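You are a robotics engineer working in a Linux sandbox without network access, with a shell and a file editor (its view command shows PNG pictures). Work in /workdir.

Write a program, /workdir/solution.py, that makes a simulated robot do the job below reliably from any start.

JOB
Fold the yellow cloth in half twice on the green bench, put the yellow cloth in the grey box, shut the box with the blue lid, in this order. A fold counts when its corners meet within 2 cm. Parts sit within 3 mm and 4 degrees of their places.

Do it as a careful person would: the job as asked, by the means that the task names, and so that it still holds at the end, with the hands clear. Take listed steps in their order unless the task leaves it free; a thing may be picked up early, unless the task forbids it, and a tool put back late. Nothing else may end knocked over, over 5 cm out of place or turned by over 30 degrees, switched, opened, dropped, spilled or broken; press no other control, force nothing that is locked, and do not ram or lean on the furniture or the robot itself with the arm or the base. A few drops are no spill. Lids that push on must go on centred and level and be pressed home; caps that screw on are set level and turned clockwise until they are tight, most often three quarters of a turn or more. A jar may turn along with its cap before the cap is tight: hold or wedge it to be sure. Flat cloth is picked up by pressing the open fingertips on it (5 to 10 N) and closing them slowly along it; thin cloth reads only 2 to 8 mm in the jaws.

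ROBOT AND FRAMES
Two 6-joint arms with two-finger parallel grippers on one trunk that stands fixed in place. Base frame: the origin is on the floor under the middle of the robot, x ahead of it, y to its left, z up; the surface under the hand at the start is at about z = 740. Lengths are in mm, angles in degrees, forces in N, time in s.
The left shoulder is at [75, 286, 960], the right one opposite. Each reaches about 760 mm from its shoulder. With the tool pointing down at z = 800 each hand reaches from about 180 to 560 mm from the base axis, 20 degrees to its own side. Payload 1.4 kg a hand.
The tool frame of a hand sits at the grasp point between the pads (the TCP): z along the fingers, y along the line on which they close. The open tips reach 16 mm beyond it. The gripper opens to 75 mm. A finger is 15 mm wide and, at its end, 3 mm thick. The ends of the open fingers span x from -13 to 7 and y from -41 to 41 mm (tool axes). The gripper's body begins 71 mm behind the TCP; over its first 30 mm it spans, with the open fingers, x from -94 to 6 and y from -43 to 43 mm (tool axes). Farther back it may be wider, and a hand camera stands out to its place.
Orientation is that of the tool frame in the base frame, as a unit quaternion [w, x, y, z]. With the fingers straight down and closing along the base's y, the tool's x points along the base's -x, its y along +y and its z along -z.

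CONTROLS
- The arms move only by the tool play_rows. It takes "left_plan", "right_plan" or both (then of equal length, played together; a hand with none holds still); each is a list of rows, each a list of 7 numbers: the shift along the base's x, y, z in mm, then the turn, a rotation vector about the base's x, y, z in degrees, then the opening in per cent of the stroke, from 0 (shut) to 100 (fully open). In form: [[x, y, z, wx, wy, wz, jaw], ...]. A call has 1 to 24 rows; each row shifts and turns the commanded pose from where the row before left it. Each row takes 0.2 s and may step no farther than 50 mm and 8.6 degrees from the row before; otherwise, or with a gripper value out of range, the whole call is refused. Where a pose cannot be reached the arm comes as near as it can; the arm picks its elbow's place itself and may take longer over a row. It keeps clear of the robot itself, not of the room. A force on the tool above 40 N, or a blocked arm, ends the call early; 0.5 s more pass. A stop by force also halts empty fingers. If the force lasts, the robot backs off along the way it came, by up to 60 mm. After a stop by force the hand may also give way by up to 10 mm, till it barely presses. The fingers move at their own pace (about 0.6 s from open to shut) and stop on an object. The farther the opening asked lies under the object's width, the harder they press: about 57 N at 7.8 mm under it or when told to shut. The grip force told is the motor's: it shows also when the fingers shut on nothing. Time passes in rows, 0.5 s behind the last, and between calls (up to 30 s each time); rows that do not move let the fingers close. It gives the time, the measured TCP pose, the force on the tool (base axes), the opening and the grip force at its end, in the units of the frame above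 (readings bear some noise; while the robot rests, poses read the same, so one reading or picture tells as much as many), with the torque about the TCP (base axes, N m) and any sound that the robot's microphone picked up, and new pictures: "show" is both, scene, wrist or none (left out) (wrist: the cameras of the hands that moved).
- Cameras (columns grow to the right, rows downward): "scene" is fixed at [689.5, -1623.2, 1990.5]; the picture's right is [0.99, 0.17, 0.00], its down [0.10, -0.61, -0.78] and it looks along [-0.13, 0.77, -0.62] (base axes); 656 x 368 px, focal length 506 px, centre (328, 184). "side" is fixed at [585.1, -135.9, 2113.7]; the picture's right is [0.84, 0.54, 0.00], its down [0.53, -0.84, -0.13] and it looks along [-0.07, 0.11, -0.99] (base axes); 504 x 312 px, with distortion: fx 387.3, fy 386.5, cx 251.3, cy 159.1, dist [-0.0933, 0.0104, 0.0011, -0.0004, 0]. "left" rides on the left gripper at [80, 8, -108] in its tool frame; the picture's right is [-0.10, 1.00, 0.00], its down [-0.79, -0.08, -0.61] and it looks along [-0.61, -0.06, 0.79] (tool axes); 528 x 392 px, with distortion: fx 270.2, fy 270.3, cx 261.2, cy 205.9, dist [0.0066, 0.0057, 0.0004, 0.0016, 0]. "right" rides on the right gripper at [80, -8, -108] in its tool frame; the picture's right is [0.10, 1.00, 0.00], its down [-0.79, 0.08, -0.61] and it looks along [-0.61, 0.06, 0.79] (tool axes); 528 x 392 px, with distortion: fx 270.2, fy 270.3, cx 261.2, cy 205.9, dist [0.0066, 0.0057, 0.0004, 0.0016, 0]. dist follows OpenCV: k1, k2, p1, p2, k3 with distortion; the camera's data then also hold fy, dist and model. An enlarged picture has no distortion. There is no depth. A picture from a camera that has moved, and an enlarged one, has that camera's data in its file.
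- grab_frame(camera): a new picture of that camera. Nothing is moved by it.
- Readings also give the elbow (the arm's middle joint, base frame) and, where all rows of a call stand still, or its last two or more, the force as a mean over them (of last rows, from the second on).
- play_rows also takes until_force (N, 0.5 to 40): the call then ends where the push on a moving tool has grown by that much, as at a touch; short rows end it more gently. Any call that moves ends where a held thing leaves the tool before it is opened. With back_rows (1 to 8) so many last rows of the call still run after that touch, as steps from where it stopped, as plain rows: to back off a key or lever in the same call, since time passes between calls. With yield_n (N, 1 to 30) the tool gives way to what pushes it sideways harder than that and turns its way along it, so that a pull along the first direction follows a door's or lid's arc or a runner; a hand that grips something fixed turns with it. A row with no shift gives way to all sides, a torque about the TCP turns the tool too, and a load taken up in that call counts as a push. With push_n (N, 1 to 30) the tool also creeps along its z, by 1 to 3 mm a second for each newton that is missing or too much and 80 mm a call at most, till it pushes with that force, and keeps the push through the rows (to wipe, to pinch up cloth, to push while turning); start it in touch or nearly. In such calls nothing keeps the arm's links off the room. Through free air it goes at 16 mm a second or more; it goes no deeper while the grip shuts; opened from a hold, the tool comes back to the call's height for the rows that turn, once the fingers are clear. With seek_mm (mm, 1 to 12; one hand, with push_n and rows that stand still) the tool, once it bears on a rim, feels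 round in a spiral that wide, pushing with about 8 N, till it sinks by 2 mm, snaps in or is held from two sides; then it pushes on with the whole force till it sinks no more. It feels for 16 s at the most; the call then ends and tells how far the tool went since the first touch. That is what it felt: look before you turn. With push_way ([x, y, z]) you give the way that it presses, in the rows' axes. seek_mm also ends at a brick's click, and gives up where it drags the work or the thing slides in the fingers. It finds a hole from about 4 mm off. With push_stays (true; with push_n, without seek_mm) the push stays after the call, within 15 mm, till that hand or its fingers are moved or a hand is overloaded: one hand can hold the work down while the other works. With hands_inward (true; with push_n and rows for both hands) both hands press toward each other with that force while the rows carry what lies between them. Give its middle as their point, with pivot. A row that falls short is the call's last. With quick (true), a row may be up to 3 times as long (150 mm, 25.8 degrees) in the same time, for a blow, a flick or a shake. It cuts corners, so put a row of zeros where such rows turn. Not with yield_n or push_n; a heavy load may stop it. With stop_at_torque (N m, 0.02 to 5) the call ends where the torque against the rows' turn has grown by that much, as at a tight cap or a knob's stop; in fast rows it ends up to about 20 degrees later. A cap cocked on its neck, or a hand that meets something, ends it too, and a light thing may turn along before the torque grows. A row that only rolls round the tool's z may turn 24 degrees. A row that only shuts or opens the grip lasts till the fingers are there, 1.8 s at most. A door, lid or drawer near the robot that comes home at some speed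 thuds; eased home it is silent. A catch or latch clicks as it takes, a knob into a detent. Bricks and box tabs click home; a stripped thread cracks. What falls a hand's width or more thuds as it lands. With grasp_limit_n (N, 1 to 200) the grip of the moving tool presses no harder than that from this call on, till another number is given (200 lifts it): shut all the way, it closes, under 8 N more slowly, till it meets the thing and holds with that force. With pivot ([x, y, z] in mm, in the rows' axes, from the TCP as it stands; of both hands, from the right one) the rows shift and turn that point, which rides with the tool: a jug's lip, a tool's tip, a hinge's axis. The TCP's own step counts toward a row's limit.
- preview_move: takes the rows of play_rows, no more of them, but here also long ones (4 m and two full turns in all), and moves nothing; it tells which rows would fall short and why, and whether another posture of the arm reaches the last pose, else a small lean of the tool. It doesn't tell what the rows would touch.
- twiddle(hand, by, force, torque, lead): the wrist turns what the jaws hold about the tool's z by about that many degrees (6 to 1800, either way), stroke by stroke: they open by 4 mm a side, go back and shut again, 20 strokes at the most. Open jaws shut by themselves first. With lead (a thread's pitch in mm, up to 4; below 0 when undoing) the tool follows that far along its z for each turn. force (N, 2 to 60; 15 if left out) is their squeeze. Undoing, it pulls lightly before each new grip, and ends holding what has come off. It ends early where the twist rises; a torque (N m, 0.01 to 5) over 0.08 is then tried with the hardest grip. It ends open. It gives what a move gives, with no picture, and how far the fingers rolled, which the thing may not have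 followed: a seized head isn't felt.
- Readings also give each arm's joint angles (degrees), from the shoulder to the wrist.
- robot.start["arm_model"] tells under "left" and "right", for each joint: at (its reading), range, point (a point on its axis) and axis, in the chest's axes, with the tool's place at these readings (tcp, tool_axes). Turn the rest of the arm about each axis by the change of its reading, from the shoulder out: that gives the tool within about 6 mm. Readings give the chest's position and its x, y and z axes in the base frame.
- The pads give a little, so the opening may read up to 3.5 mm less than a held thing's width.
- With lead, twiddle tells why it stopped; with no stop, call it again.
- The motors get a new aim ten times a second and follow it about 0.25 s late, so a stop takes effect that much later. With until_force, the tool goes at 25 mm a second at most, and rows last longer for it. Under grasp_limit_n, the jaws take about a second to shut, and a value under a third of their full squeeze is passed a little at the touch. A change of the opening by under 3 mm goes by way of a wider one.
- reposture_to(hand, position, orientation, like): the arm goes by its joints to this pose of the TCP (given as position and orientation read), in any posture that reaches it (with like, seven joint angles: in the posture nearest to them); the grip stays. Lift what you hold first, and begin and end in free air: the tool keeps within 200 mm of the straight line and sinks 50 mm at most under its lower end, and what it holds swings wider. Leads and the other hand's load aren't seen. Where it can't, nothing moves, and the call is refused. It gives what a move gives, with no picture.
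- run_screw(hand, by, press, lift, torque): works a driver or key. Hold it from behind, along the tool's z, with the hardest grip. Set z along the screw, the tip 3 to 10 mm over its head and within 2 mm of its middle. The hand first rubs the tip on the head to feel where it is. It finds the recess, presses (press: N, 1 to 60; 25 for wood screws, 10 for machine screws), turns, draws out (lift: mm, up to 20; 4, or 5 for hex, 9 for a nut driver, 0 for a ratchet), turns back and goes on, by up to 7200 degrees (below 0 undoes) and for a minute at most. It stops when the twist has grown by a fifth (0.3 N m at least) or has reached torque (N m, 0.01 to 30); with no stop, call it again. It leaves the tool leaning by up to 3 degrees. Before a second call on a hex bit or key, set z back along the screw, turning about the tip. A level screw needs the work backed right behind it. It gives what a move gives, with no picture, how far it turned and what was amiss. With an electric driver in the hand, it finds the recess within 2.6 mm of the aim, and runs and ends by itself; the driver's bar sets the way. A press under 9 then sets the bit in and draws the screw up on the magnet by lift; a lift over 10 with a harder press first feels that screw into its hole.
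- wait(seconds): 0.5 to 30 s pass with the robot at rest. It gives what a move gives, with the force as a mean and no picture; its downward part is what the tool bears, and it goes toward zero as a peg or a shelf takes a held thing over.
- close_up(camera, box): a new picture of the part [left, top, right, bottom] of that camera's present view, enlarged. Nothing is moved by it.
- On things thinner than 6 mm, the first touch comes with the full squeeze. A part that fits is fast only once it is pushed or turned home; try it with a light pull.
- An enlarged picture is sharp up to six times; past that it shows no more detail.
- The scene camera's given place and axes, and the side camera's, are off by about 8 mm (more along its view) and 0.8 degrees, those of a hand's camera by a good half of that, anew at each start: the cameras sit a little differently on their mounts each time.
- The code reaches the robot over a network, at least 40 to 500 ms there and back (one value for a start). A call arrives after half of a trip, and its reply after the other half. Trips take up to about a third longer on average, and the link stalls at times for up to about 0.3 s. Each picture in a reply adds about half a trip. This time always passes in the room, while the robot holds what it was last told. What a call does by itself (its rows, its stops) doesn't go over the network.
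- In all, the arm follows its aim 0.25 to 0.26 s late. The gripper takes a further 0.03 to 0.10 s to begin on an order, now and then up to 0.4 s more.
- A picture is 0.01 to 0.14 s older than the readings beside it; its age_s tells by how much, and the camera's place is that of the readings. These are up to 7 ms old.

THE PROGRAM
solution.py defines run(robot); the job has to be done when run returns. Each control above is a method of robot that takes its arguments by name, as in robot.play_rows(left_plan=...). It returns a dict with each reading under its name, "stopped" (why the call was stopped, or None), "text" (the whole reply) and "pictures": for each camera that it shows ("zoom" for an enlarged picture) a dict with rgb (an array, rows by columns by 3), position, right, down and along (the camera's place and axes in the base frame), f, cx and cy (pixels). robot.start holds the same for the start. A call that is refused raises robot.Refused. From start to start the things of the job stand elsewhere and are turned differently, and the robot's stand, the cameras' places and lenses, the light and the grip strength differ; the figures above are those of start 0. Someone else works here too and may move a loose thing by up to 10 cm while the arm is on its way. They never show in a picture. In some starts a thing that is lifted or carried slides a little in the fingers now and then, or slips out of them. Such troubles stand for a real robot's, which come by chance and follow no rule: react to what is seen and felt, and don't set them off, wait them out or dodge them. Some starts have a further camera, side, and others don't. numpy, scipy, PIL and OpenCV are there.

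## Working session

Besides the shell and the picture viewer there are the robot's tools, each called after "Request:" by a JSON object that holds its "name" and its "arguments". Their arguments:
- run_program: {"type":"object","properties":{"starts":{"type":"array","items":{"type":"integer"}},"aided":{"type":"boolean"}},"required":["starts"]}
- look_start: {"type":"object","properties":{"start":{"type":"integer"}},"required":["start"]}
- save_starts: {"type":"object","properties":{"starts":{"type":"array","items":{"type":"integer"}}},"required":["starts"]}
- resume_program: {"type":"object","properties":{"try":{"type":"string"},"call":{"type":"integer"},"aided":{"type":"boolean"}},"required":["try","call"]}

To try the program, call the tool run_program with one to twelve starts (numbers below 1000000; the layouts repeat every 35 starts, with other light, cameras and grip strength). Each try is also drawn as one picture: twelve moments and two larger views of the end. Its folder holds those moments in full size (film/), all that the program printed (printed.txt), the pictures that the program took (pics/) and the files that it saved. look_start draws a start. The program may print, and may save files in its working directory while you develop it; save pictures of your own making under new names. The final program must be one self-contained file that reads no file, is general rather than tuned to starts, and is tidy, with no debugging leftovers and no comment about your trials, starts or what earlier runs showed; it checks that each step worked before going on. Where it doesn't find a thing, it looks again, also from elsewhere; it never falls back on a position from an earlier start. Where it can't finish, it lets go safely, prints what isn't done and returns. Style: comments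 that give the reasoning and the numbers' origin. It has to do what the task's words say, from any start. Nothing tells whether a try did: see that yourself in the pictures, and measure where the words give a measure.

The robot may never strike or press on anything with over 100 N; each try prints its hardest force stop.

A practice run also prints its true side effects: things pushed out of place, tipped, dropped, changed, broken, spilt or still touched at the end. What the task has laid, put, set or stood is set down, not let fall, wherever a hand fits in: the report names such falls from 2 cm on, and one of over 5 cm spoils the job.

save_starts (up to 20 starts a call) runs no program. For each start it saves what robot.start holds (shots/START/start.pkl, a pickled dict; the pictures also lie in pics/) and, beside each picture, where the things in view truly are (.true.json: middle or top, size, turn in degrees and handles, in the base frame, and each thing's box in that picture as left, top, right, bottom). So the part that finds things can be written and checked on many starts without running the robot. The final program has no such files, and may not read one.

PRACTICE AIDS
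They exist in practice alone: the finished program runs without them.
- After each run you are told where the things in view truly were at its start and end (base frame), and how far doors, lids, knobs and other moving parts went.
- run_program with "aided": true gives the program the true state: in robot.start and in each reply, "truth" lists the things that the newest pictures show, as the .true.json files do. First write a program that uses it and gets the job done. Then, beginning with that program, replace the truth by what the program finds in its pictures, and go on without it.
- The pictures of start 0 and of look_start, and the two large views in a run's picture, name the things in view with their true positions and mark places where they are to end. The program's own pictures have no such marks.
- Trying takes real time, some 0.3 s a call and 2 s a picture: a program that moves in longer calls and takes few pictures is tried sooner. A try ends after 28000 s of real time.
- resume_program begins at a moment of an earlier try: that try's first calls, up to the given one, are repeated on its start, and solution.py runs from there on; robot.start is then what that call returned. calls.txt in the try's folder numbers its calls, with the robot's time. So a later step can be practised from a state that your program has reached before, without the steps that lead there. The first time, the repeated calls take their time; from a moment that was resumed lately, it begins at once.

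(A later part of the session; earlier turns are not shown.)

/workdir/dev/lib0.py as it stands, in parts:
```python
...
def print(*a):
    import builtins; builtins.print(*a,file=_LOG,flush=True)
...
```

View /workdir/dev/m.png

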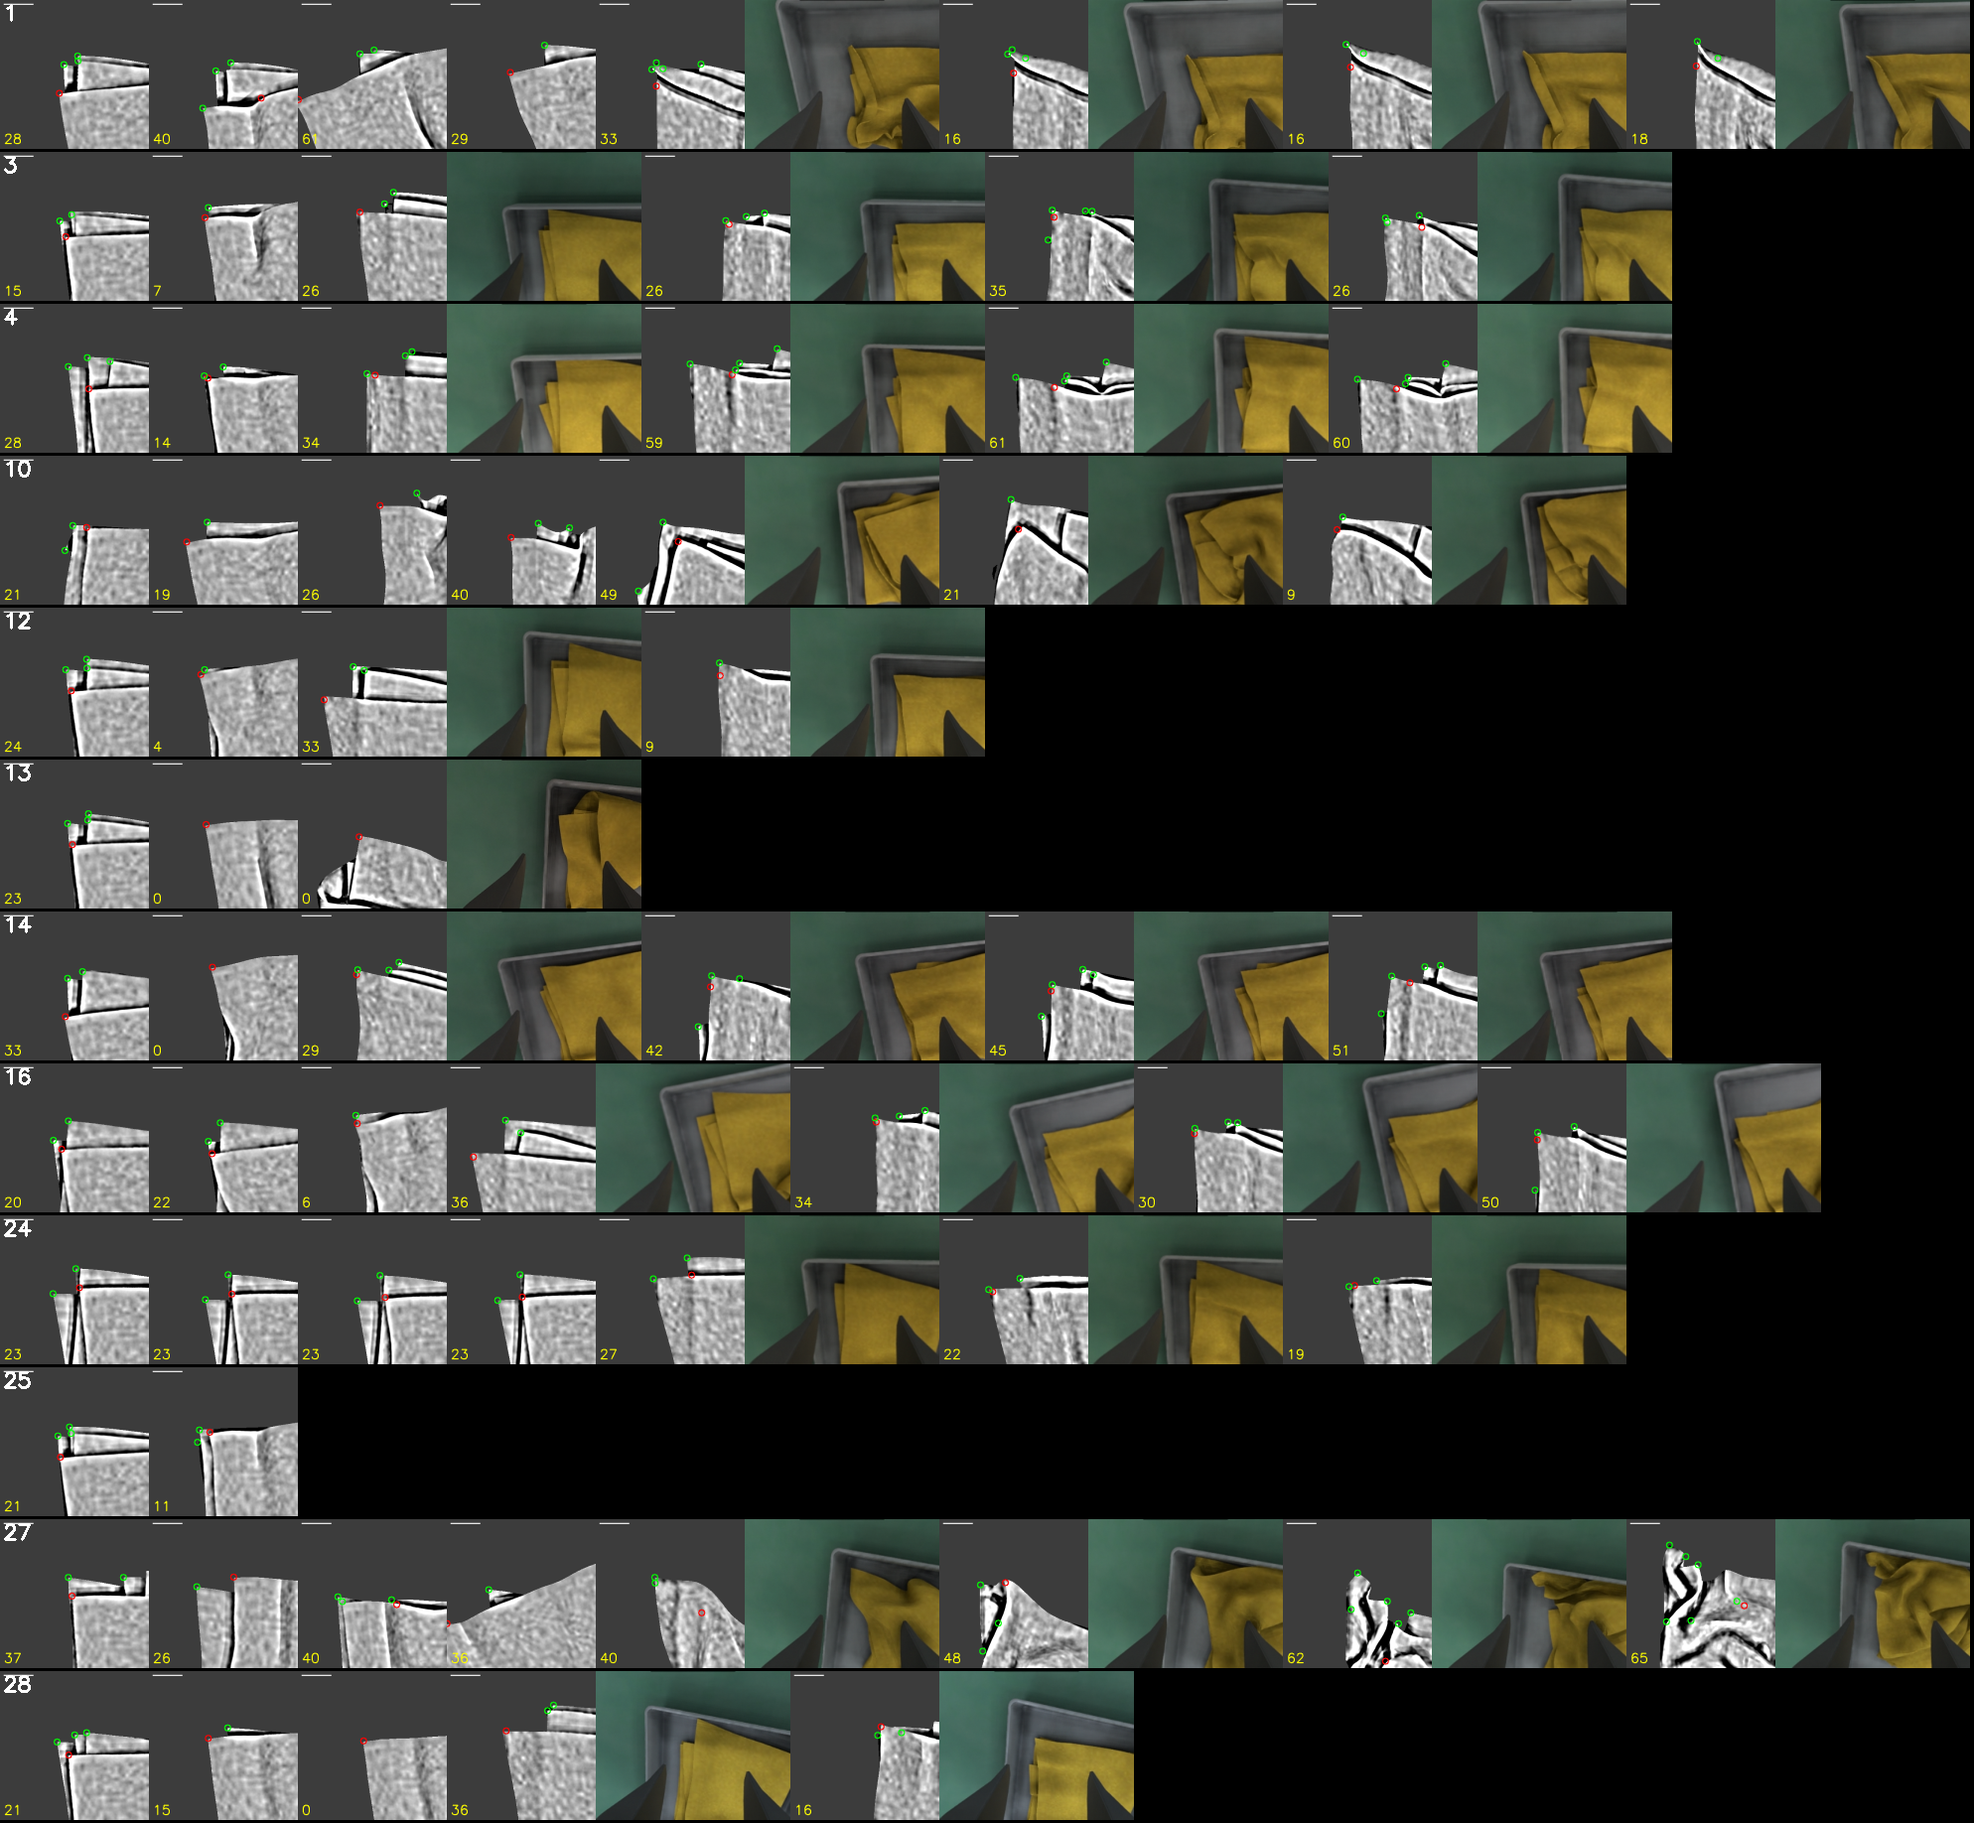

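```bash
cd /workdir && grep -E 'truth|seat|home|put on|moved|knob|expect' runs/114_start27/log.txt | tail -32 | cut -c1-200; echo; grep -E 'truth|seat|home|put on|moved.*(lid|box)|knob' runs/114_start16/log.txt | cut -c1-200 | tail -32; python3 - <<'E'
import cv2,numpy as np,glob
f=['runs/114_start25/z11_locate.png','runs/114_start25/z12_locate.png','runs/114_start25/z13_locate.png','runs/114_start27/z34_locate.png','runs/114_start27/z39_locate.png','runs/114_start27/z42_locate.png']
g=sorted(glob.glob('runs/114_start16/z*_locate.png')); print(g)
f+=g[-5:-3]+g[-1:]
im=[cv2.imread(x) for x in f]
cv2.imwrite('dev/m.png',np.vstack([np.hstack(im[i:i+3]) for i in (0,3,6)]))
E
sed -n 470,720p src/a_base.py
```

```text
  [moved] 276 461.1 blue lid [471.0, -52.0, 758.0] -179.0
seat miss [-80.2 221.9 -35.8] 0.83 0.09
put on (0.45510812565738235, 15)
knob r 487.3 [468.8 -53.9 752.7] err [ 0.1 -0.1 -2. ] [ 0.1 -0.1 -0.1] F [ 0.  -0.5  0.3] w 27.0
  [moved] 297 489.0 blue lid [463.0, -56.0, 766.0] -179.0
expect [463.9 -57.9 759.6] 27.0
  [moved] 300 491.1 blue lid [461.0, -58.0, 758.0] -179.0
seat miss [-91.3 218.4 -35.7] 1.12 0.13
put on (0.751547835866134, 15)
knob r 520.4 [459.8 -60.2 753.7] err [ 0.7 -0.7 -0.9] [-0.2 -0.1 -0.2] F [ 0.4 -0.3  0.2] w 27.1
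  [moved] 323 522.0 blue lid [454.0, -61.0, 765.0] -179.0
expect [455.  -63.  758.1] 27.1
  [moved] 326 524.2 blue lid [449.0, -64.0, 805.0] -179.0
  [moved] 327 527.5 blue lid [546.0, -271.0, 813.0] 180.0
expect [ 547.9 -277.   804.3] 27.1
expect [ 548.7 -277.3  804.7] 27.1
  [moved] 337 538.0 blue lid [548.0, -272.0, 803.0] 180.0
  truth above blue lid [550.0, -272.0, 807.0] 180.0 0 [788.0, 825.0]
  truth above grey box [550.0, -270.0, 762.0] -90.0 0 [740.0, 785.0]
  [moved] 341 542.3 blue lid [555.0, -271.0, 799.0] 180.0
home r 545.0 [ 552.4 -277.7  792. ] err [2.4 0.1 2.4] [ 0.1 -0.9 -0.2] F [-0.5  0.5 11. ] w 27.1
  truth home blue lid [555.0, -271.0, 799.0] 180.0 2 [778.0, 820.0]
  truth home grey box [550.0, -270.0, 762.0] -90.0 0 [740.0, 785.0]
seat miss [7.9 2.1 5. ] -0.07 0.61
knob r 563.8 [ 556.9 -276.3  792.9] err [ 0.4  0.6 -1.9] [ 0.1 -0.3 -0.1] F [-2.5 -0.1  0.1] w 27.0
  [moved] 357 565.4 blue lid [547.0, -272.0, 807.0] 180.0
expect [ 550.1 -277.3  798.9] 27.0
  [moved] 361 571.6 yellow cloth [461.0, 17.0, 755.0] 
  [moved] 361 571.6 blue lid [450.0, 49.0, 800.0] 180.0
  [moved] 361 571.6 grey box [462.0, 47.0, 762.0] -90.0
expect [449.6  48.4 793.9] 27.0
  [moved] 366 576.9 grey box [463.0, 48.0, 763.0] -90.0

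put on (-0.24799539653865565, 5)
knob r 405.7 [418.4 -65.3 752.1] err [ 0.  -0.9 -3.2] [-0.2  0.  -0. ] F [-0.9 -1.1  0.1] w 27.0
  [moved] 257 407.1 blue lid [419.0, -65.0, 770.0] 90.0
  [moved] 260 408.8 blue lid [415.0, -67.0, 809.0] 90.0
  [moved] 261 413.1 blue lid [396.0, -420.0, 817.0] 90.0
  [moved] 270 421.8 blue lid [397.0, -421.0, 809.0] 90.0
  truth above blue lid [398.0, -421.0, 808.0] 90.0 0 [789.0, 826.0]
  truth above grey box [400.0, -420.0, 762.0] -90.0 0 [740.0, 785.0]
  [moved] 275 426.3 blue lid [401.0, -423.0, 801.0] 90.0
home r 428.1 [ 397.1 -428.8  792.8] err [ 2.4 -2.8  2.1] [-1.  -0.3  0.2] F [-1.3  0.4 12.4] w 27.0
  truth home blue lid [401.0, -424.0, 799.0] 90.0 2 [778.0, 820.0]
  truth home grey box [400.0, -420.0, 762.0] -90.0 0 [740.0, 785.0]
seat miss [ 1. -6.  5.] 0.57 0.41
knob r 444.0 [ 397.5 -432.1  793.9] err [-0.1 -0.2 -2.9] [-0.1 -0.1 -0. ] F [-2.1 -0.1  1.1] w 27.4
  [moved] 291 445.6 blue lid [397.0, -427.0, 811.0] 90.0
  [moved] 295 452.1 blue lid [409.0, 29.0, 806.0] 90.0
  [moved] 298 454.4 blue lid [409.0, 30.0, 758.0] 90.0
  [moved] 298 454.4 grey box [401.0, -418.0, 762.0] -89.0
seat miss [  8.9 455.5 -36. ] -0.01 0.25
put on (-0.08415271583572093, 5)
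knob r 478.6 [407.   29.1 753.1] err [ 1.6 -0.5 -2.5] [ 0.1  0.  -0.1] F [3.6 2.1 0.1] w 27.3
  [moved] 318 480.0 blue lid [406.0, 28.0, 769.0] 90.0
  [moved] 321 481.7 blue lid [403.0, 26.0, 807.0] 90.0
  [moved] 322 487.1 blue lid [398.0, -419.0, 817.0] 91.0
  [moved] 332 496.7 blue lid [398.0, -418.0, 807.0] 91.0
  truth above blue lid [400.0, -419.0, 807.0] 91.0 0 [789.0, 825.0]
  truth above grey box [401.0, -418.0, 762.0] -89.0 0 [740.0, 785.0]
  [moved] 336 500.2 blue lid [401.0, -419.0, 796.0] 91.0
home r 502.0 [ 398.6 -424.   789.4] err [ 1.4 -0.3 -0.6] [ 0.2 -0.4 -0.1] F [1.4 1.5 9.5] w 27.3
  truth home blue lid [401.0, -419.0, 795.0] 91.0 0 [778.0, 813.0]
  truth home grey box [401.0, -418.0, 762.0] -89.0 0 [740.0, 785.0]
seat miss [ 0.7 -0.   0.6] 0.12 0.21
['runs/114_start16/z12_locate.png', 'runs/114_start16/z15_locate.png', 'runs/114_start16/z16_locate.png', 'runs/114_start16/z21_locate.png', 'runs/114_start16/z22_locate.png', 'runs/114_start16/z23_locate.png', 'runs/114_start16/z26_locate.png', 'runs/114_start16/z27_locate.png', 'runs/114_start16/z32_locate.png', 'runs/114_start16/z35_locate.png', 'runs/114_start16/z36_locate.png', 'runs/114_start16/z41_locate.png']
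    for view in views:
        pixels = view.pixels(GRID + UP * bench)
        votes += view.at(view.yellow, pixels).astype(int) - view.at(view.green, pixels)
    labels, count = ndimage.label(ndimage.binary_opening(votes.reshape(GRID.shape[:2]) > 0, iterations=2))
    if count == 0:
        return None
    cells = GRID[labels == 1 + np.bincount(labels.ravel())[1:].argmax()][:, :2]
    corners = cv2.boxPoints(cv2.minAreaRect(cells.astype(np.float32))).astype(float)
    corners = corners[np.argsort([bearing(c) for c in corners - corners.mean(axis=0)])]
    return np.c_[corners, np.full(4, bench)]


def trace_sheet(views, corners, thickness):
    """Fits the cloth's outline to its borders in the views, beginning with rough corners."""
    bench, straight = corners[0, 2], np.zeros((4, EDGE_TERMS))
    points, weights = [], []
    for view in views:
        seen = view.on_level(view.cloth_border(4), bench + 2)
        sight = seen - view.place
        normals = outline_miss(seen[:, :2], corners[:, :2], straight)[1]
        # An edge that faces away from the camera hides some bench behind it, so it seems farther out.
        slope = (sight[:, :2] * normals).sum(axis=1) / -sight[:, 2]
        hidden = thickness * np.maximum(slope, 0)
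        points.append(seen[:, :2] - normals * hidden[:, None] / 2)
        weights.append(1 / np.hypot(np.linalg.norm(sight, axis=1) / 250 * np.hypot(1, slope), hidden / 2))
    points, weights = np.vstack(points), np.concatenate(weights)
    near = np.abs(outline_miss(points, corners[:, :2], straight)[0]) < 45
    points, weights = points[near], weights[near]

    def miss(x):
        return outline_miss(points, x[:8].reshape(4, 2), x[8:].reshape(4, -1))[0] * weights

    x = fit([(miss, np.arange(8 + straight.size))], np.r_[corners[:, :2].ravel(), straight.ravel()],
            np.r_[np.full(8, 10.0), np.tile(4.0 / (1 + np.arange(EDGE_TERMS)), 4)], [20, 10, 6, 4, 3, 3])
    return Sheet(np.c_[x[:8].reshape(4, 2), np.full(4, bench)], x[8:].reshape(4, -1))


def calibrate(arms, views, corners):
    """Fits the flat cloth's outline, the bench's height and both arms' errors to all views at once.

    Sets the arms' errors; gives the outline, and whether the views agree with it."""
    blur = 0.7  # Pixels: the unit in which all misses in the pictures are counted.
    bench, shape = corners[0, 2], 9 + 4 * EDGE_TERMS
    mean = [np.r_[corners[:, :2].ravel(), bench, np.zeros(4 * EDGE_TERMS)]]
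    sigma = [np.r_[np.full(8, 50.0), 3.0, np.tile(10.0 / (1 + np.arange(EDGE_TERMS)), 4)]]
    own, edges = {}, []
    for arm in arms:
        own[arm] = sum(map(len, mean)) + np.arange(len(ERROR_MEAN))
        mean.append(ERROR_MEAN)
        sigma.append(ERROR_SIGMA)

    def edge_block(view, rays, moments):
        cameras = {}

        def miss(x):
            key = x[shape:].tobytes()
            if key not in cameras:
                cameras[key] = view.arm.camera(view.angles, x[shape:-6], moments, x[-6:])
            place, axes = cameras[key]
            ways = rays @ axes.T
            depth = (x[8] + 1.5 - place[2]) / np.minimum(ways[:, 2], -0.05)
            off, normals = outline_miss(place[:2] + ways[:, :2] * depth[:, None],
                                        x[:8].reshape(4, 2), x[9:shape].reshape(4, -1))
            slant = np.abs(ways[:, 2]) / np.hypot(ways[:, 2], (ways[:, :2] * normals).sum(axis=1))
            return off * slant * view.focal / depth / blur
        return miss

    def apex_block(view, sign, ray):
        def miss(x):
            offset, axes = view.arm.lens(x)
            local = (APEX * [1, sign, 1] - offset) @ axes
            return (local[:2] / local[2] - ray[:2]) * view.focal / blur
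        return miss

    def square(x):
        """The cloth is square: sides alike within 4 mm, diagonals within 10."""
        sides = np.linalg.norm(x.reshape(4, 2) - np.roll(x.reshape(4, 2), 1, axis=0), axis=1)
        skew = np.linalg.norm(x[:2] - x[4:6]) - np.linalg.norm(x[2:4] - x[6:])
        return np.r_[(sides - sides.mean()) / 4, skew / 10]

    def anchor_block(arm):
        """Pictures cannot tell a shift of everything; the readings fix it to some millimetres."""
        angles = np.mean([view.angles for view in views if view.arm is arm], axis=0)
        read, moments = arm.chain(angles)[0], arm.moments(angles)
        return lambda x: (arm.chain(angles + arm.slack(angles, x, moments))[0] + x[15:] - read) / 4

    blocks = [(square, np.arange(8))] + [(anchor_block(arm), own[arm]) for arm in arms]
    for view in views:
        play = sum(map(len, mean)) + np.arange(6)
        mean.append(np.zeros(6))
        sigma.append(PLAY)
        pixels = view.cloth_border(5)
        near = np.linalg.norm(view.on_level(pixels, bench) - corners.mean(axis=0), axis=1) < 300
        edges.append((edge_block(view, view.rays(pixels[near]), view.arm.moments(view.angles)),
                      np.r_[np.arange(shape), own[view.arm], play]))
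        blocks += [(apex_block(view, sign, view.rays([pixel])[0]), own[view.arm])
                   for sign, pixel in finger_apexes(view).items()]
    x = fit(edges + blocks, np.concatenate(mean), np.concatenate(sigma), [60, 40, 25, 15, 10, 6, 4, 3, 2, 2, 2, 2])
    for arm in arms:
        arm.errors = x[own[arm]]
    # Had the cloth been moved between two views, one would fit badly or need too much backlash.
    misses = [np.percentile(np.abs(f(x[i])), 75) * blur if len(f(x[i])) else 0.0 for f, i in edges]
    play = np.abs([x[i[-6:]] / PLAY for _, i in edges]).max()
    note("calibrate", x[8], np.round(misses, 2).tolist(), play, len(blocks) - 3)  #D
    sheet = Sheet(np.c_[x[:8].reshape(4, 2), np.full(4, x[8])], x[9:shape].reshape(4, -1))
    return sheet, max(misses) < 1.5 and play < 4


def spot_slab(views, slab, height, least=0.25):
    """Rough pose of the box or lid, or None: a square rimmed with its colour, with green all round.

    The score is the product of the shares of the right colour inside, on the rim and outside."""
    counts = np.zeros((3, GRID[..., 0].size))
    for view in views:
        pixels = view.pixels(GRID + UP * height)
        counts += [view.at(mask, pixels) for mask in (getattr(view, slab.colour), view.yellow, view.green)]
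    seen = counts.sum(axis=0).reshape(GRID.shape[:2]) > 0
    own, yellow, green = (counts / (counts.sum(axis=0) + 1e-6)).reshape(3, *GRID.shape[:2])
    zones = (own + yellow, -slab.half - 1, -2), (own, -18, -2), (green + 0.4 * ~seen, 2, 18)
    reach = np.arange(-38, 39) * CELL
    offsets = np.stack(np.meshgrid(reach, reach, 0.0, indexing="ij"), -1)[:, :, 0]
    best = 0.0, None
    for yaw in range(-42, 48, 6):
        out = np.abs(offsets @ turn(UP * yaw)).max(axis=-1) - slab.half
        score = 1.0
        for share, low, high in zones:
            zone = np.float32((out > low) & (out < high))
            score = score * cv2.filter2D(np.float32(share), -1, zone / zone.sum(), borderType=cv2.BORDER_CONSTANT)
        if score.max() > best[0]:
            best = score.max(), (GRID.reshape(-1, 3)[score.argmax()] + UP * height, turn(UP * yaw))
    note("spot", slab.name, best[0], best[1] and (best[1][0], bearing(best[1][1][:, 0])))  #D
    return best[1] if best[0] > least else None


def trace_slab(views, slab, guess, sigma):
    """Fits the silhouette of the box or lid, beginning within 25 mm of it.

    `sigma` says how well the guess is known (three shifts, three turns). Gives the pose of the
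    middle of its top, and how many of its four sides were seen to fit."""
    rays = [view.rays(view.slab_border(slab)) @ view.axes.T for view in views]
    eyes = np.vstack([np.tile(view.place, (len(own), 1)) for view, own in zip(views, rays)])
    rays = np.vstack(rays)
    steep = rays[:, 2] < -0.3
    eyes, rays = eyes[steep], rays[steep]

    def pose(x):
        return guess[0] + x[:3], turn(x[3:]) @ guess[1]

    def grazes(x):
        """By how much each sight line misses the wall, and where it comes nearest to it."""
        place, rot = pose(x)
        start, way = (eyes - place) @ rot, rays @ rot
        depth = (np.linspace(0, -slab.depth, 2 + int(slab.depth / 6)) - start[:, 2:]) / way[:, 2:]
        points = start[:, None, :2] + way[:, None, :2] * depth[..., None]
        corner = np.abs(points) - (slab.half - slab.radius)
        out = np.linalg.norm(np.maximum(corner, 0), axis=-1) + np.minimum(corner.max(axis=-1), 0) - slab.radius
        return out.min(axis=1), points[np.arange(len(out)), out.argmin(axis=1)]

    near = np.abs(grazes(np.zeros(6))[0]) < 25
    eyes, rays = eyes[near], rays[near]
    x = fit([(lambda x: grazes(x)[0], np.arange(6))], np.zeros(6), sigma, [15, 10, 6, 3, 2, 1, 1, 0.7])
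    out, points = grazes(x)
    sides = np.bincount(np.round(bearing(points[np.abs(out) < 1.5].T) / 90).astype(int) % 4, minlength=4)
    note("trace", slab.name, pose(x)[0], turn_vector(pose(x)[1]), sides, len(out))  #D
    return pose(x), int((sides >= 10).sum())


def outline_corners(mask, steps):
    """Where the outline of a mask bends outward by over 28 degrees within 4 mm; wavy edges bend less."""
    contour = max(cv2.findContours(np.uint8(mask), cv2.RETR_EXTERNAL, cv2.CHAIN_APPROX_NONE)[0], key=len)
    outline = ndimage.gaussian_filter1d(steps[contour[::-1, 0]], 1.5, axis=0, mode="wrap")
    ways = bearing((outline - np.roll(outline, 7, axis=0)).T)
    bend = wrap(np.roll(ways, -7) - ways)
    inside = np.abs(outline).max(axis=1) < steps[-1] - 4
    return outline[(bend > 28) & (bend == ndimage.maximum_filter1d(bend, 15, mode="wrap")) & inside]


def layer_corners(flat, steps):
    """The corners of the layers in a plan view of the packet's loose corner, the top layer's first.

    The view has four pixels to the millimetre, and the packet comes in at its first row and column.
    The edge of a layer is a line a few per cent darker than the cloth round it; these lines cut
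    the cloth into faces, and the top layer is the largest face."""
    red, green, blue = cv2.split(cv2.GaussianBlur(np.float32(flat), (0, 0), 1.0))
    cloth = red - blue > max(15, 0.3 * np.percentile(red - blue, 90))
    if not 0.15 < cloth.mean() < 0.7:
        return None
    inside = np.float32(ndimage.binary_erosion(cloth, iterations=3, border_value=1))

    def light(sigma):
        return ndimage.gaussian_filter((red + green) * inside, sigma) / (ndimage.gaussian_filter(inside, sigma) + 1e-6)

    # Smoothing along the two ways in which edges run lifts them out of the camera's grain.
    dark = 1 - np.minimum(light((1.2, 6)), light((6, 1.2))) / (light(10) + 1e-6)
    lines, _ = ndimage.label((dark > 0.02) | (inside == 0))
    smooth = (lines == 0) | (np.bincount(lines.ravel())[lines] < 300)
    faces, _ = ndimage.label(cv2.erode(np.uint8(smooth), np.ones((25, 25))))  # Seals gaps of 6 mm in a line.
    corners = []
    for face in 1 + np.argsort(-np.bincount(faces.ravel())[1:]):
        rows, columns = np.nonzero(cv2.dilate(np.uint8(faces == face), np.ones((31, 31))))
        row, column = np.c_[rows, columns][np.argmax(rows + columns)]
        # A lower face ends in a corner only if it is stout there and has more cloth beyond it;
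        # else it is a sliver that just runs out, or its corner is part of the outline.
        stout = ((rows > row - 44) & (columns > column - 44)).sum() > 0.85 * 44 ** 2
        if not corners or (stout and min(row, column) > 100 and cloth[row, min(column + 8, len(steps) - 1)]):
            corners.append(steps[[column, row]])
    if not corners:
        return None
    corners += [tip for tip in outline_corners(cloth, steps) if np.linalg.norm(tip - corners, axis=1).min() > 3]
    return np.array(corners)


# ------------------------------------------------------------------------------------------ moving

class Rig:
    """The robot, and what is known of the bench."""

    def __init__(self, robot):
        self.robot = robot
        self.reply = robot.start
        self.left, self.right = self.arms = [Arm(name, robot.start) for name in ("left", "right")]
        self.fixed = [name for name in ("scene", "side") if name in robot.start["pictures"]]
        self.bench = 740.0  # As the task gives it; the survey refines it.
        self.free = np.zeros(GRID.shape[:2], bool)  # Where bare bench or cloth has been seen.
        self.places = {"cloth": None, "box": None, "lid": None}  # Where to look first.
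        self.size = None  # The side of the flat cloth, once surveyed.
        self.turns = 0  # Quarter turns that the flat cloth is still to get.
        self.spreads = {}  # How far apart the folded cloth's corners were last seen, by place.

    def play(self, commands, jaws=None, **options):
        """Plays one commanded TCP pose (and opening) per row; tells whether the hands got through."""
        count, done = len(next(iter(commands.values()))), 0
        while done < count:
            batch, plans = range(done, min(done + 24, count)), {}
            for arm, poses in commands.items():
                rows = plans[arm.name + "_plan"] = []
                for k in batch:
                    arm.jaw = arm.jaw if jaws is None else jaws[k]
                    step = np.r_[poses[k][0] - arm.command[0], turn_vector(poses[k][1] @ arm.command[1].T)]
                    step /= max(1.0, np.linalg.norm(step[:3]) / 49, np.linalg.norm(step[3:]) / 8.5)  # A row's limits.
                    rows.append([*step.tolist(), float(np.clip(100 * arm.jaw / STROKE, 0, 100))])
                    arm.command = arm.command[0] + step[:3], turn(step[3:]) @ arm.command[1]
            self.reply = self.robot.play_rows(**plans, **options)
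            for arm in self.arms:
                arm.read(self.reply)
            stopped, text, done = self.reply["stopped"] or "", self.reply["text"], batch.stop
            if not stopped and "out of reach" not in text:
                continue
            stop_note(self, commands)  #D
            # A row that falls a little short on the way does no harm, but the commanded pose is lost.
            lag = max(np.linalg.norm(arm.chain(arm.angles)[0] - arm.command[0]) for arm in commands)
```

View /workdir/dev/m.png

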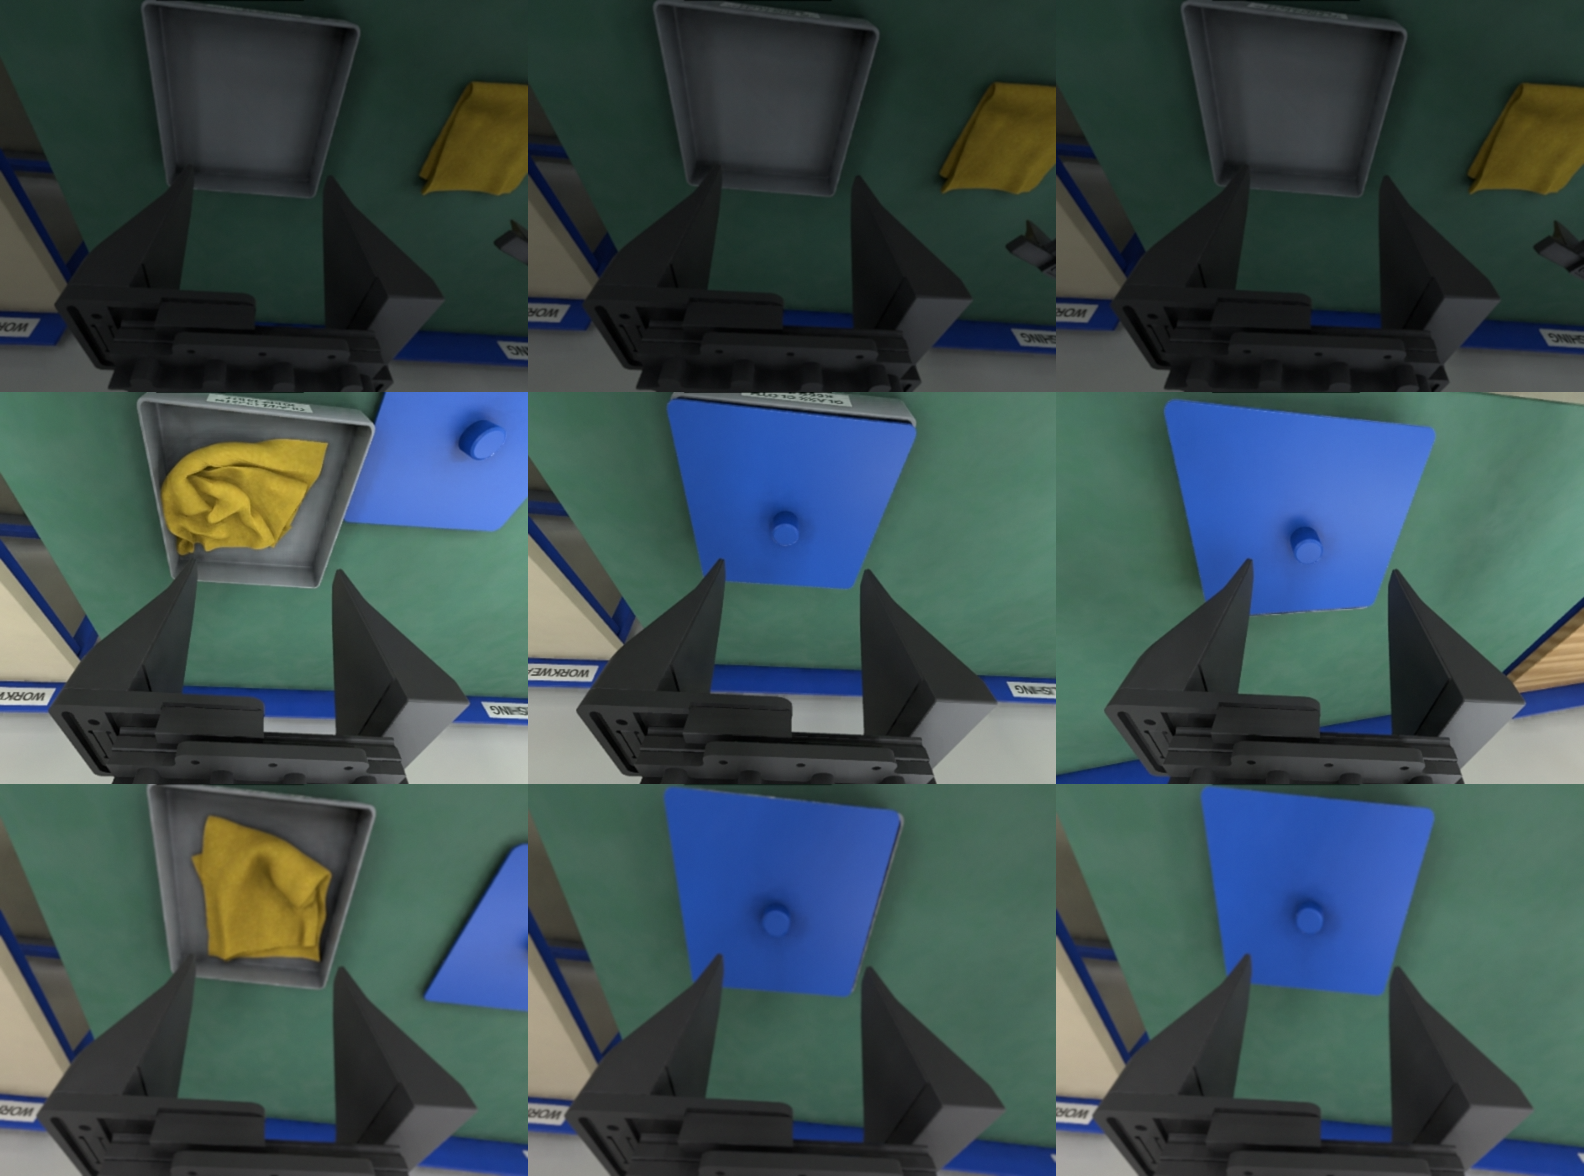

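```bash
cd /workdir; sed -n 720,865p src/a_base.py; grep -E '^(spot|trace) box' runs/114_start25/log.txt | tail -5 | cut -c1-160; for d in runs/113_start*; do echo $d $(grep VAR $d/log.txt) $(grep '^tips' $d/log.txt | sed 's/tips//' | tr '\n' '|'); done | cut -c1-330
```

```text
            lag = max(np.linalg.norm(arm.chain(arm.angles)[0] - arm.command[0]) for arm in commands)
            short = max(map(float, re.findall(r"short by ([\d.]+) mm", text)), default=0.0)
            far = short > 12 or (lag > 40 and not stopped)
            for arm in commands:
                if stopped or far or arm.name + " hand out of reach" in text:
                    arm.command, arm.adrift = arm.chain(arm.angles)[:2], True
            # Cloth that only settles in the jaws is also reported as having left them.
            row = re.search(r"row (\d+)", stopped)
            if row and "left the tool" in stopped and all(arm.width > EMPTY for arm in commands):
                done = batch.start + int(row.group(1))
            elif stopped or far:
                return False
        return True

    def follow(self, tracks, speed, jaw=None, **options):
        """Passes each arm's list of commanded TCP poses in step, at `speed` mm/s, easing in and out."""
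        tracks = {arm: [arm.command] + list(track) for arm, track in tracks.items()}
        rows = np.max([[max(np.linalg.norm(b[0] - a[0]) / (0.2 * speed),
                            np.linalg.norm(turn_vector(b[1] @ a[1].T)) / min(8.0, 0.1 * speed), 1e-6)
                        for a, b in zip(track, track[1:])] for track in tracks.values()], axis=0)
        marks = np.r_[0, np.cumsum(rows)]
        pace = np.ones(int(np.ceil(marks[-1])) + 1)
        pace[0] = pace[-1] = 0.5
        where = np.interp(np.cumsum(pace) / pace.sum() * marks[-1], marks, np.arange(len(marks)))
        legs = np.minimum(where.astype(int), len(rows) - 1)
        commands = {arm: [between(track[k], track[k + 1], w - k) for k, w in zip(legs, where)]
                    for arm, track in tracks.items()}
        return self.play(commands, None if jaw is None else [jaw] * len(where), **options)

    def move(self, stations, speed, jaw=None):
        """Takes the fingertips through the stations in straight lines."""
        if not self.follow({arm: [arm.order(*poses[arm]) for poses in stations] for arm in stations[0]}, speed, jaw):
            raise Trouble("a move was cut short")

    def swing(self, poses, jaw=None, speed=220.0):
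        """Goes through free air by the joints, which keeps them in range, never dipping under either end."""
        tracks = {}
        for arm, (tip, rot) in poses.items():
            arm.trim = np.zeros(6)
            goal = arm.aim(tip, rot)
            track = [arm.chain(arm.angles + t * (goal - arm.angles))[:2] for t in np.linspace(0, 1, 9)]
            floor = min(track[0][0][2], track[-1][0][2])
            tracks[arm] = [(place + UP * max(0.0, floor - place[2]), axes) for place, axes in track[1:]]
        if not self.follow(tracks, speed, jaw):
            return False
        for arm in poses:
            if arm.adrift:
                self.anchor(arm)
        return True

    def travel(self, poses, jaw=None):
        """A swing that has to arrive; where the robot got in its own way, it goes on from there."""
        for speed in (220.0, 150.0, 100.0):
            if self.swing(poses, jaw, speed):
                return
            if self.reply["stopped"]:
                break
        raise Trouble("a hand did not get to its place")

    def anchor(self, arm):
        """Rows are relative; one move to an absolute pose makes the commanded pose known again."""
        x, y, z, w = Rotation.from_matrix(arm.command[1]).as_quat()
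        try:
            self.reply = self.robot.reposture_to(hand=arm.name, position=arm.command[0].tolist(),
                                                 orientation=[w, x, y, z], like=self.reply[arm.name + "_joint angles"])
        except self.robot.Refused:
            return
        arm.read(self.reply)
        arm.adrift = False

    def allows(self, stations):
        """Asks the robot whether it would pass these stations clear of itself."""
        plans = {}
        for arm in stations[0]:
            if any(arm.solve(*poses[arm]) is None for poses in stations):
                return False
            track = [arm.command] + [arm.order(*poses[arm]) for poses in stations]
            jaw = min(100.0, 100 * arm.jaw / STROKE)
            plans[arm.name + "_plan"] = [[*(b[0] - a[0]).tolist(), *turn_vector(b[1] @ a[1].T).tolist(), jaw]
                                         for a, b in zip(track, track[1:])]
        return "fall short" not in self.robot.preview_move(**plans)["text"]

    def settle(self, poses, tolerance=1.0):
        """Friction stops the joints short; adds most of what each one misses to its command."""
        for _ in range(3):
            off = {arm: pose for arm, pose in poses.items()
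                   if np.linalg.norm((arm.tip() - pose[0]) * [1, 1, 0.5]) > tolerance
                   or np.linalg.norm(turn_vector(arm.pose()[1] @ pose[1].T)) > 0.5 * tolerance}
            if not off:
                break
            for arm, pose in off.items():
                arm.trim = np.clip(arm.trim + 0.8 * (arm.aim(*pose) - arm.angles), -2, 2)
            self.play({arm: [arm.order(*pose)] * 2 for arm, pose in off.items()})
        show(self, "settled", list(poses), poses)  #D

    def press(self, poses, force):
        """Lowers the fingertips on to what lies at the poses and bears down on it."""
        tracks = {arm: [arm.order(tip - UP, rot), arm.order(tip, rot, -force * UP)]
                  for arm, (tip, rot) in poses.items()}
        if not self.follow(tracks, 40.0):
            raise Trouble("the hand met something on its way down")

    def hold(self, arms, jaws):
        """Stands still, with one row for each opening."""
        return self.play({arm: [arm.command] * len(jaws) for arm in arms}, jaws)

    def home(self, arm):
        """A pose in front of the shoulder, clear of the other hand and of all that is on the bench."""
        return np.array([280.0, arm.side * 330.0, self.bench + 220]), hand_axes()

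    def look(self, arm):
        return View(self.robot.grab_frame(camera=arm.name)["pictures"][arm.name], arm)

    def look_fixed(self):
        return [View(self.robot.grab_frame(camera=name)["pictures"][name]) for name in self.fixed]

    def chart(self, views):
        """Brings the map of the free bench up to date as far as the views show it."""
        free, taken = False, False
        for view in views:
            pixels = view.pixels(GRID + UP * self.bench)
            free = free | view.at(view.green | view.yellow, pixels)
            taken = taken | view.at(view.blue | view.grey, pixels)
        self.free = np.where(free | taken, free, self.free.ravel()).reshape(self.free.shape)

    def room(self):
        """A function: how far points lie inside the free part of the bench (below 0: outside)."""
        free = ndimage.binary_closing(self.free, iterations=2)
        depth = CELL * (ndimage.distance_transform_edt(free) - ndimage.distance_transform_edt(~free))
        return lambda points: ndimage.map_coordinates(depth, ((points - GRID[0, 0])[:, :2] / CELL).T,
                                                      order=1, mode="nearest")

    def gap(self, points):
        """How near the points come to the box, the lid or its knob."""
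        least = np.inf
        for slab in (BOX, LID):
            pose = self.places[slab.name]
            if pose is not None:
                local = (points - pose[0]) @ pose[1]
                for half, top in ((slab.half, 0.0), (KNOB, slab.knob)):
                    out = np.c_[np.abs(local[:, :2]) - half, local[:, 2] - top]
                    distances = np.linalg.norm(np.maximum(out, 0), axis=1) + np.minimum(out.max(axis=1), 0)
                    least = min(least, distances.min())
        return least


spot box 0.14 (array([ 444. , -320. ,  785.1]), 0.0)
spot box 0.58 (array([ 444. , -340. ,  785.1]), 0.0)
spot box 0.16 (array([ 452. , -320. ,  785.1]), 0.0)
spot box 0.58 (array([ 444. , -340. ,  785.1]), 0.0)
spot box 0.16 (array([ 456. , -320. ,  785.1]), 0.0)
runs/113_start0 VAR {'HANG_ROLL': 0, 'STRIP_PUSH': -4} all 23 low 15 [[-13, 7], [4, -5], [9, -2], [3, 10]]| all 20 low 14 [[4, 0], [6, 7], [3, 15], [-1, 20]]| all 30 low 20 [[10, -31], [11, -21], [9, -15], [3, -2]]|
runs/113_start11 VAR {'SCOOP': 10, 'HANG_ROLL': 55} all 21 low 17 [[-8, 2], [12, -4], [2, 9]]| all 22 low 17 [[10, -8], [12, -1], [1, 12]]| all 37 low 37 [[3, -16], [33, -25], [19, -9], [3, -4]]|
runs/113_start16 VAR {'HANG_ROLL': 50} all 14 low 10 [[-1, 7], [12, 1], [5, 8]]| all 22 low 22 [[1, -18], [15, -19], [20, -17], [5, -3]]|
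runs/113_start17 VAR {'HANG_ROLL': 50, 'WHOLE': 1} all 29 low 21 [[-7, 3], [14, -14], [17, -13], [8, 6]]| all 18 low 17 [[7, 1], [10, 4], [-1, 17]]| all 24 low 24 [[3, -3], [17, -16], [15, -14], [12, 8]]|
runs/113_start2 VAR {'HANG_ROLL': 0} all 15 low 10 [[-2, 4], [13, -2], [7, 7]]| all 22 low 14 [[2, -21], [15, -12], [8, 1]]|
runs/113_start21 VAR {'SCOOP': 10, 'HANG_ROLL': 55, 'STRIP_PUSH': -4} all 32 low 18 [[-14, 5], [13, -12], [11, -7], [8, 5]]| all 13 low 13 [[5, -2], [9, -2], [3, 9], [3, 9]]| all 22 low 17 [[-5, 5], [14, -6], [11, 10]]|
runs/113_start22 VAR {'HANG_ROLL': 50, 'STRIP_PUSH': -4} all 24 low 20 [[-10, -3], [10, -17], [13, -10], [8, 3]]| all 13 low 13 [[5, -1], [8, -1], [4, 12]]| all 34 low 34 [[13, -28], [16, -32], [6, 0]]|
runs/113_start23 VAR {'HANG_ROLL': 0, 'STRIP_PUSH': -4, 'WHOLE': 1} all 23 low 10 [[-9, 11], [12, 1], [4, 8]]| all 18 low 11 [[7, -6], [0, 4], [10, 4], [1, 11]]| all 33 low 33 [[18, -31], [-4, -6], [23, -25], [21, -18], [2, -7]]|
runs/113_start26 VAR {'HANG_ROLL': 0, 'WHOLE': 1} all 31 low 20 [[-6, 8], [15, -15], [12, -10], [9, 4]]| all 11 low 11 [[6, 6], [8, 1], [2, 10]]| all 21 low 21 [[6, -8], [8, 6], [11, -15]]|
runs/113_start27 VAR {'SCOOP': 10, 'HANG_ROLL': 55, 'WHOLE': 1} all 41 low 27 [[-5, 12], [15, -23], [12, 4]]| all 30 low 30 [[2, 10], [10, -20], [8, -16], [6, 10]]| all 34 low 34 [[2, 6], [9, -25], [4, -17], [3, 9]]| all 29 low 29 [[-2, -9], [6, -30], [3, -27], [5, -2]]|
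runs/113_start29 VAR {'PACKET_STEPS': (0.01, 5), 'HANG_ROLL': 50} all 22 low 22 [[-1, 0], [14, -12], [9, -1], [9, -1], [5, 9]]| all 20 low 20 [[7, -5], [9, -8], [4, 1], [1, 10]]| all 47 low 47 [[24, -28], [32, -37], [19, -25], [8, 4], [8, 4]]|
runs/113_start9 VAR {'HANG_ROLL': 50, 'STRIP_PUSH': -4} all 24 low 14 [[-5, 4], [15, -9], [12, 4]]| all 15 low 14 [[4, -2], [9, 0], [3, 13]]| all 20 low 20 [[0, -3], [11, -12], [11, 8]]|
```

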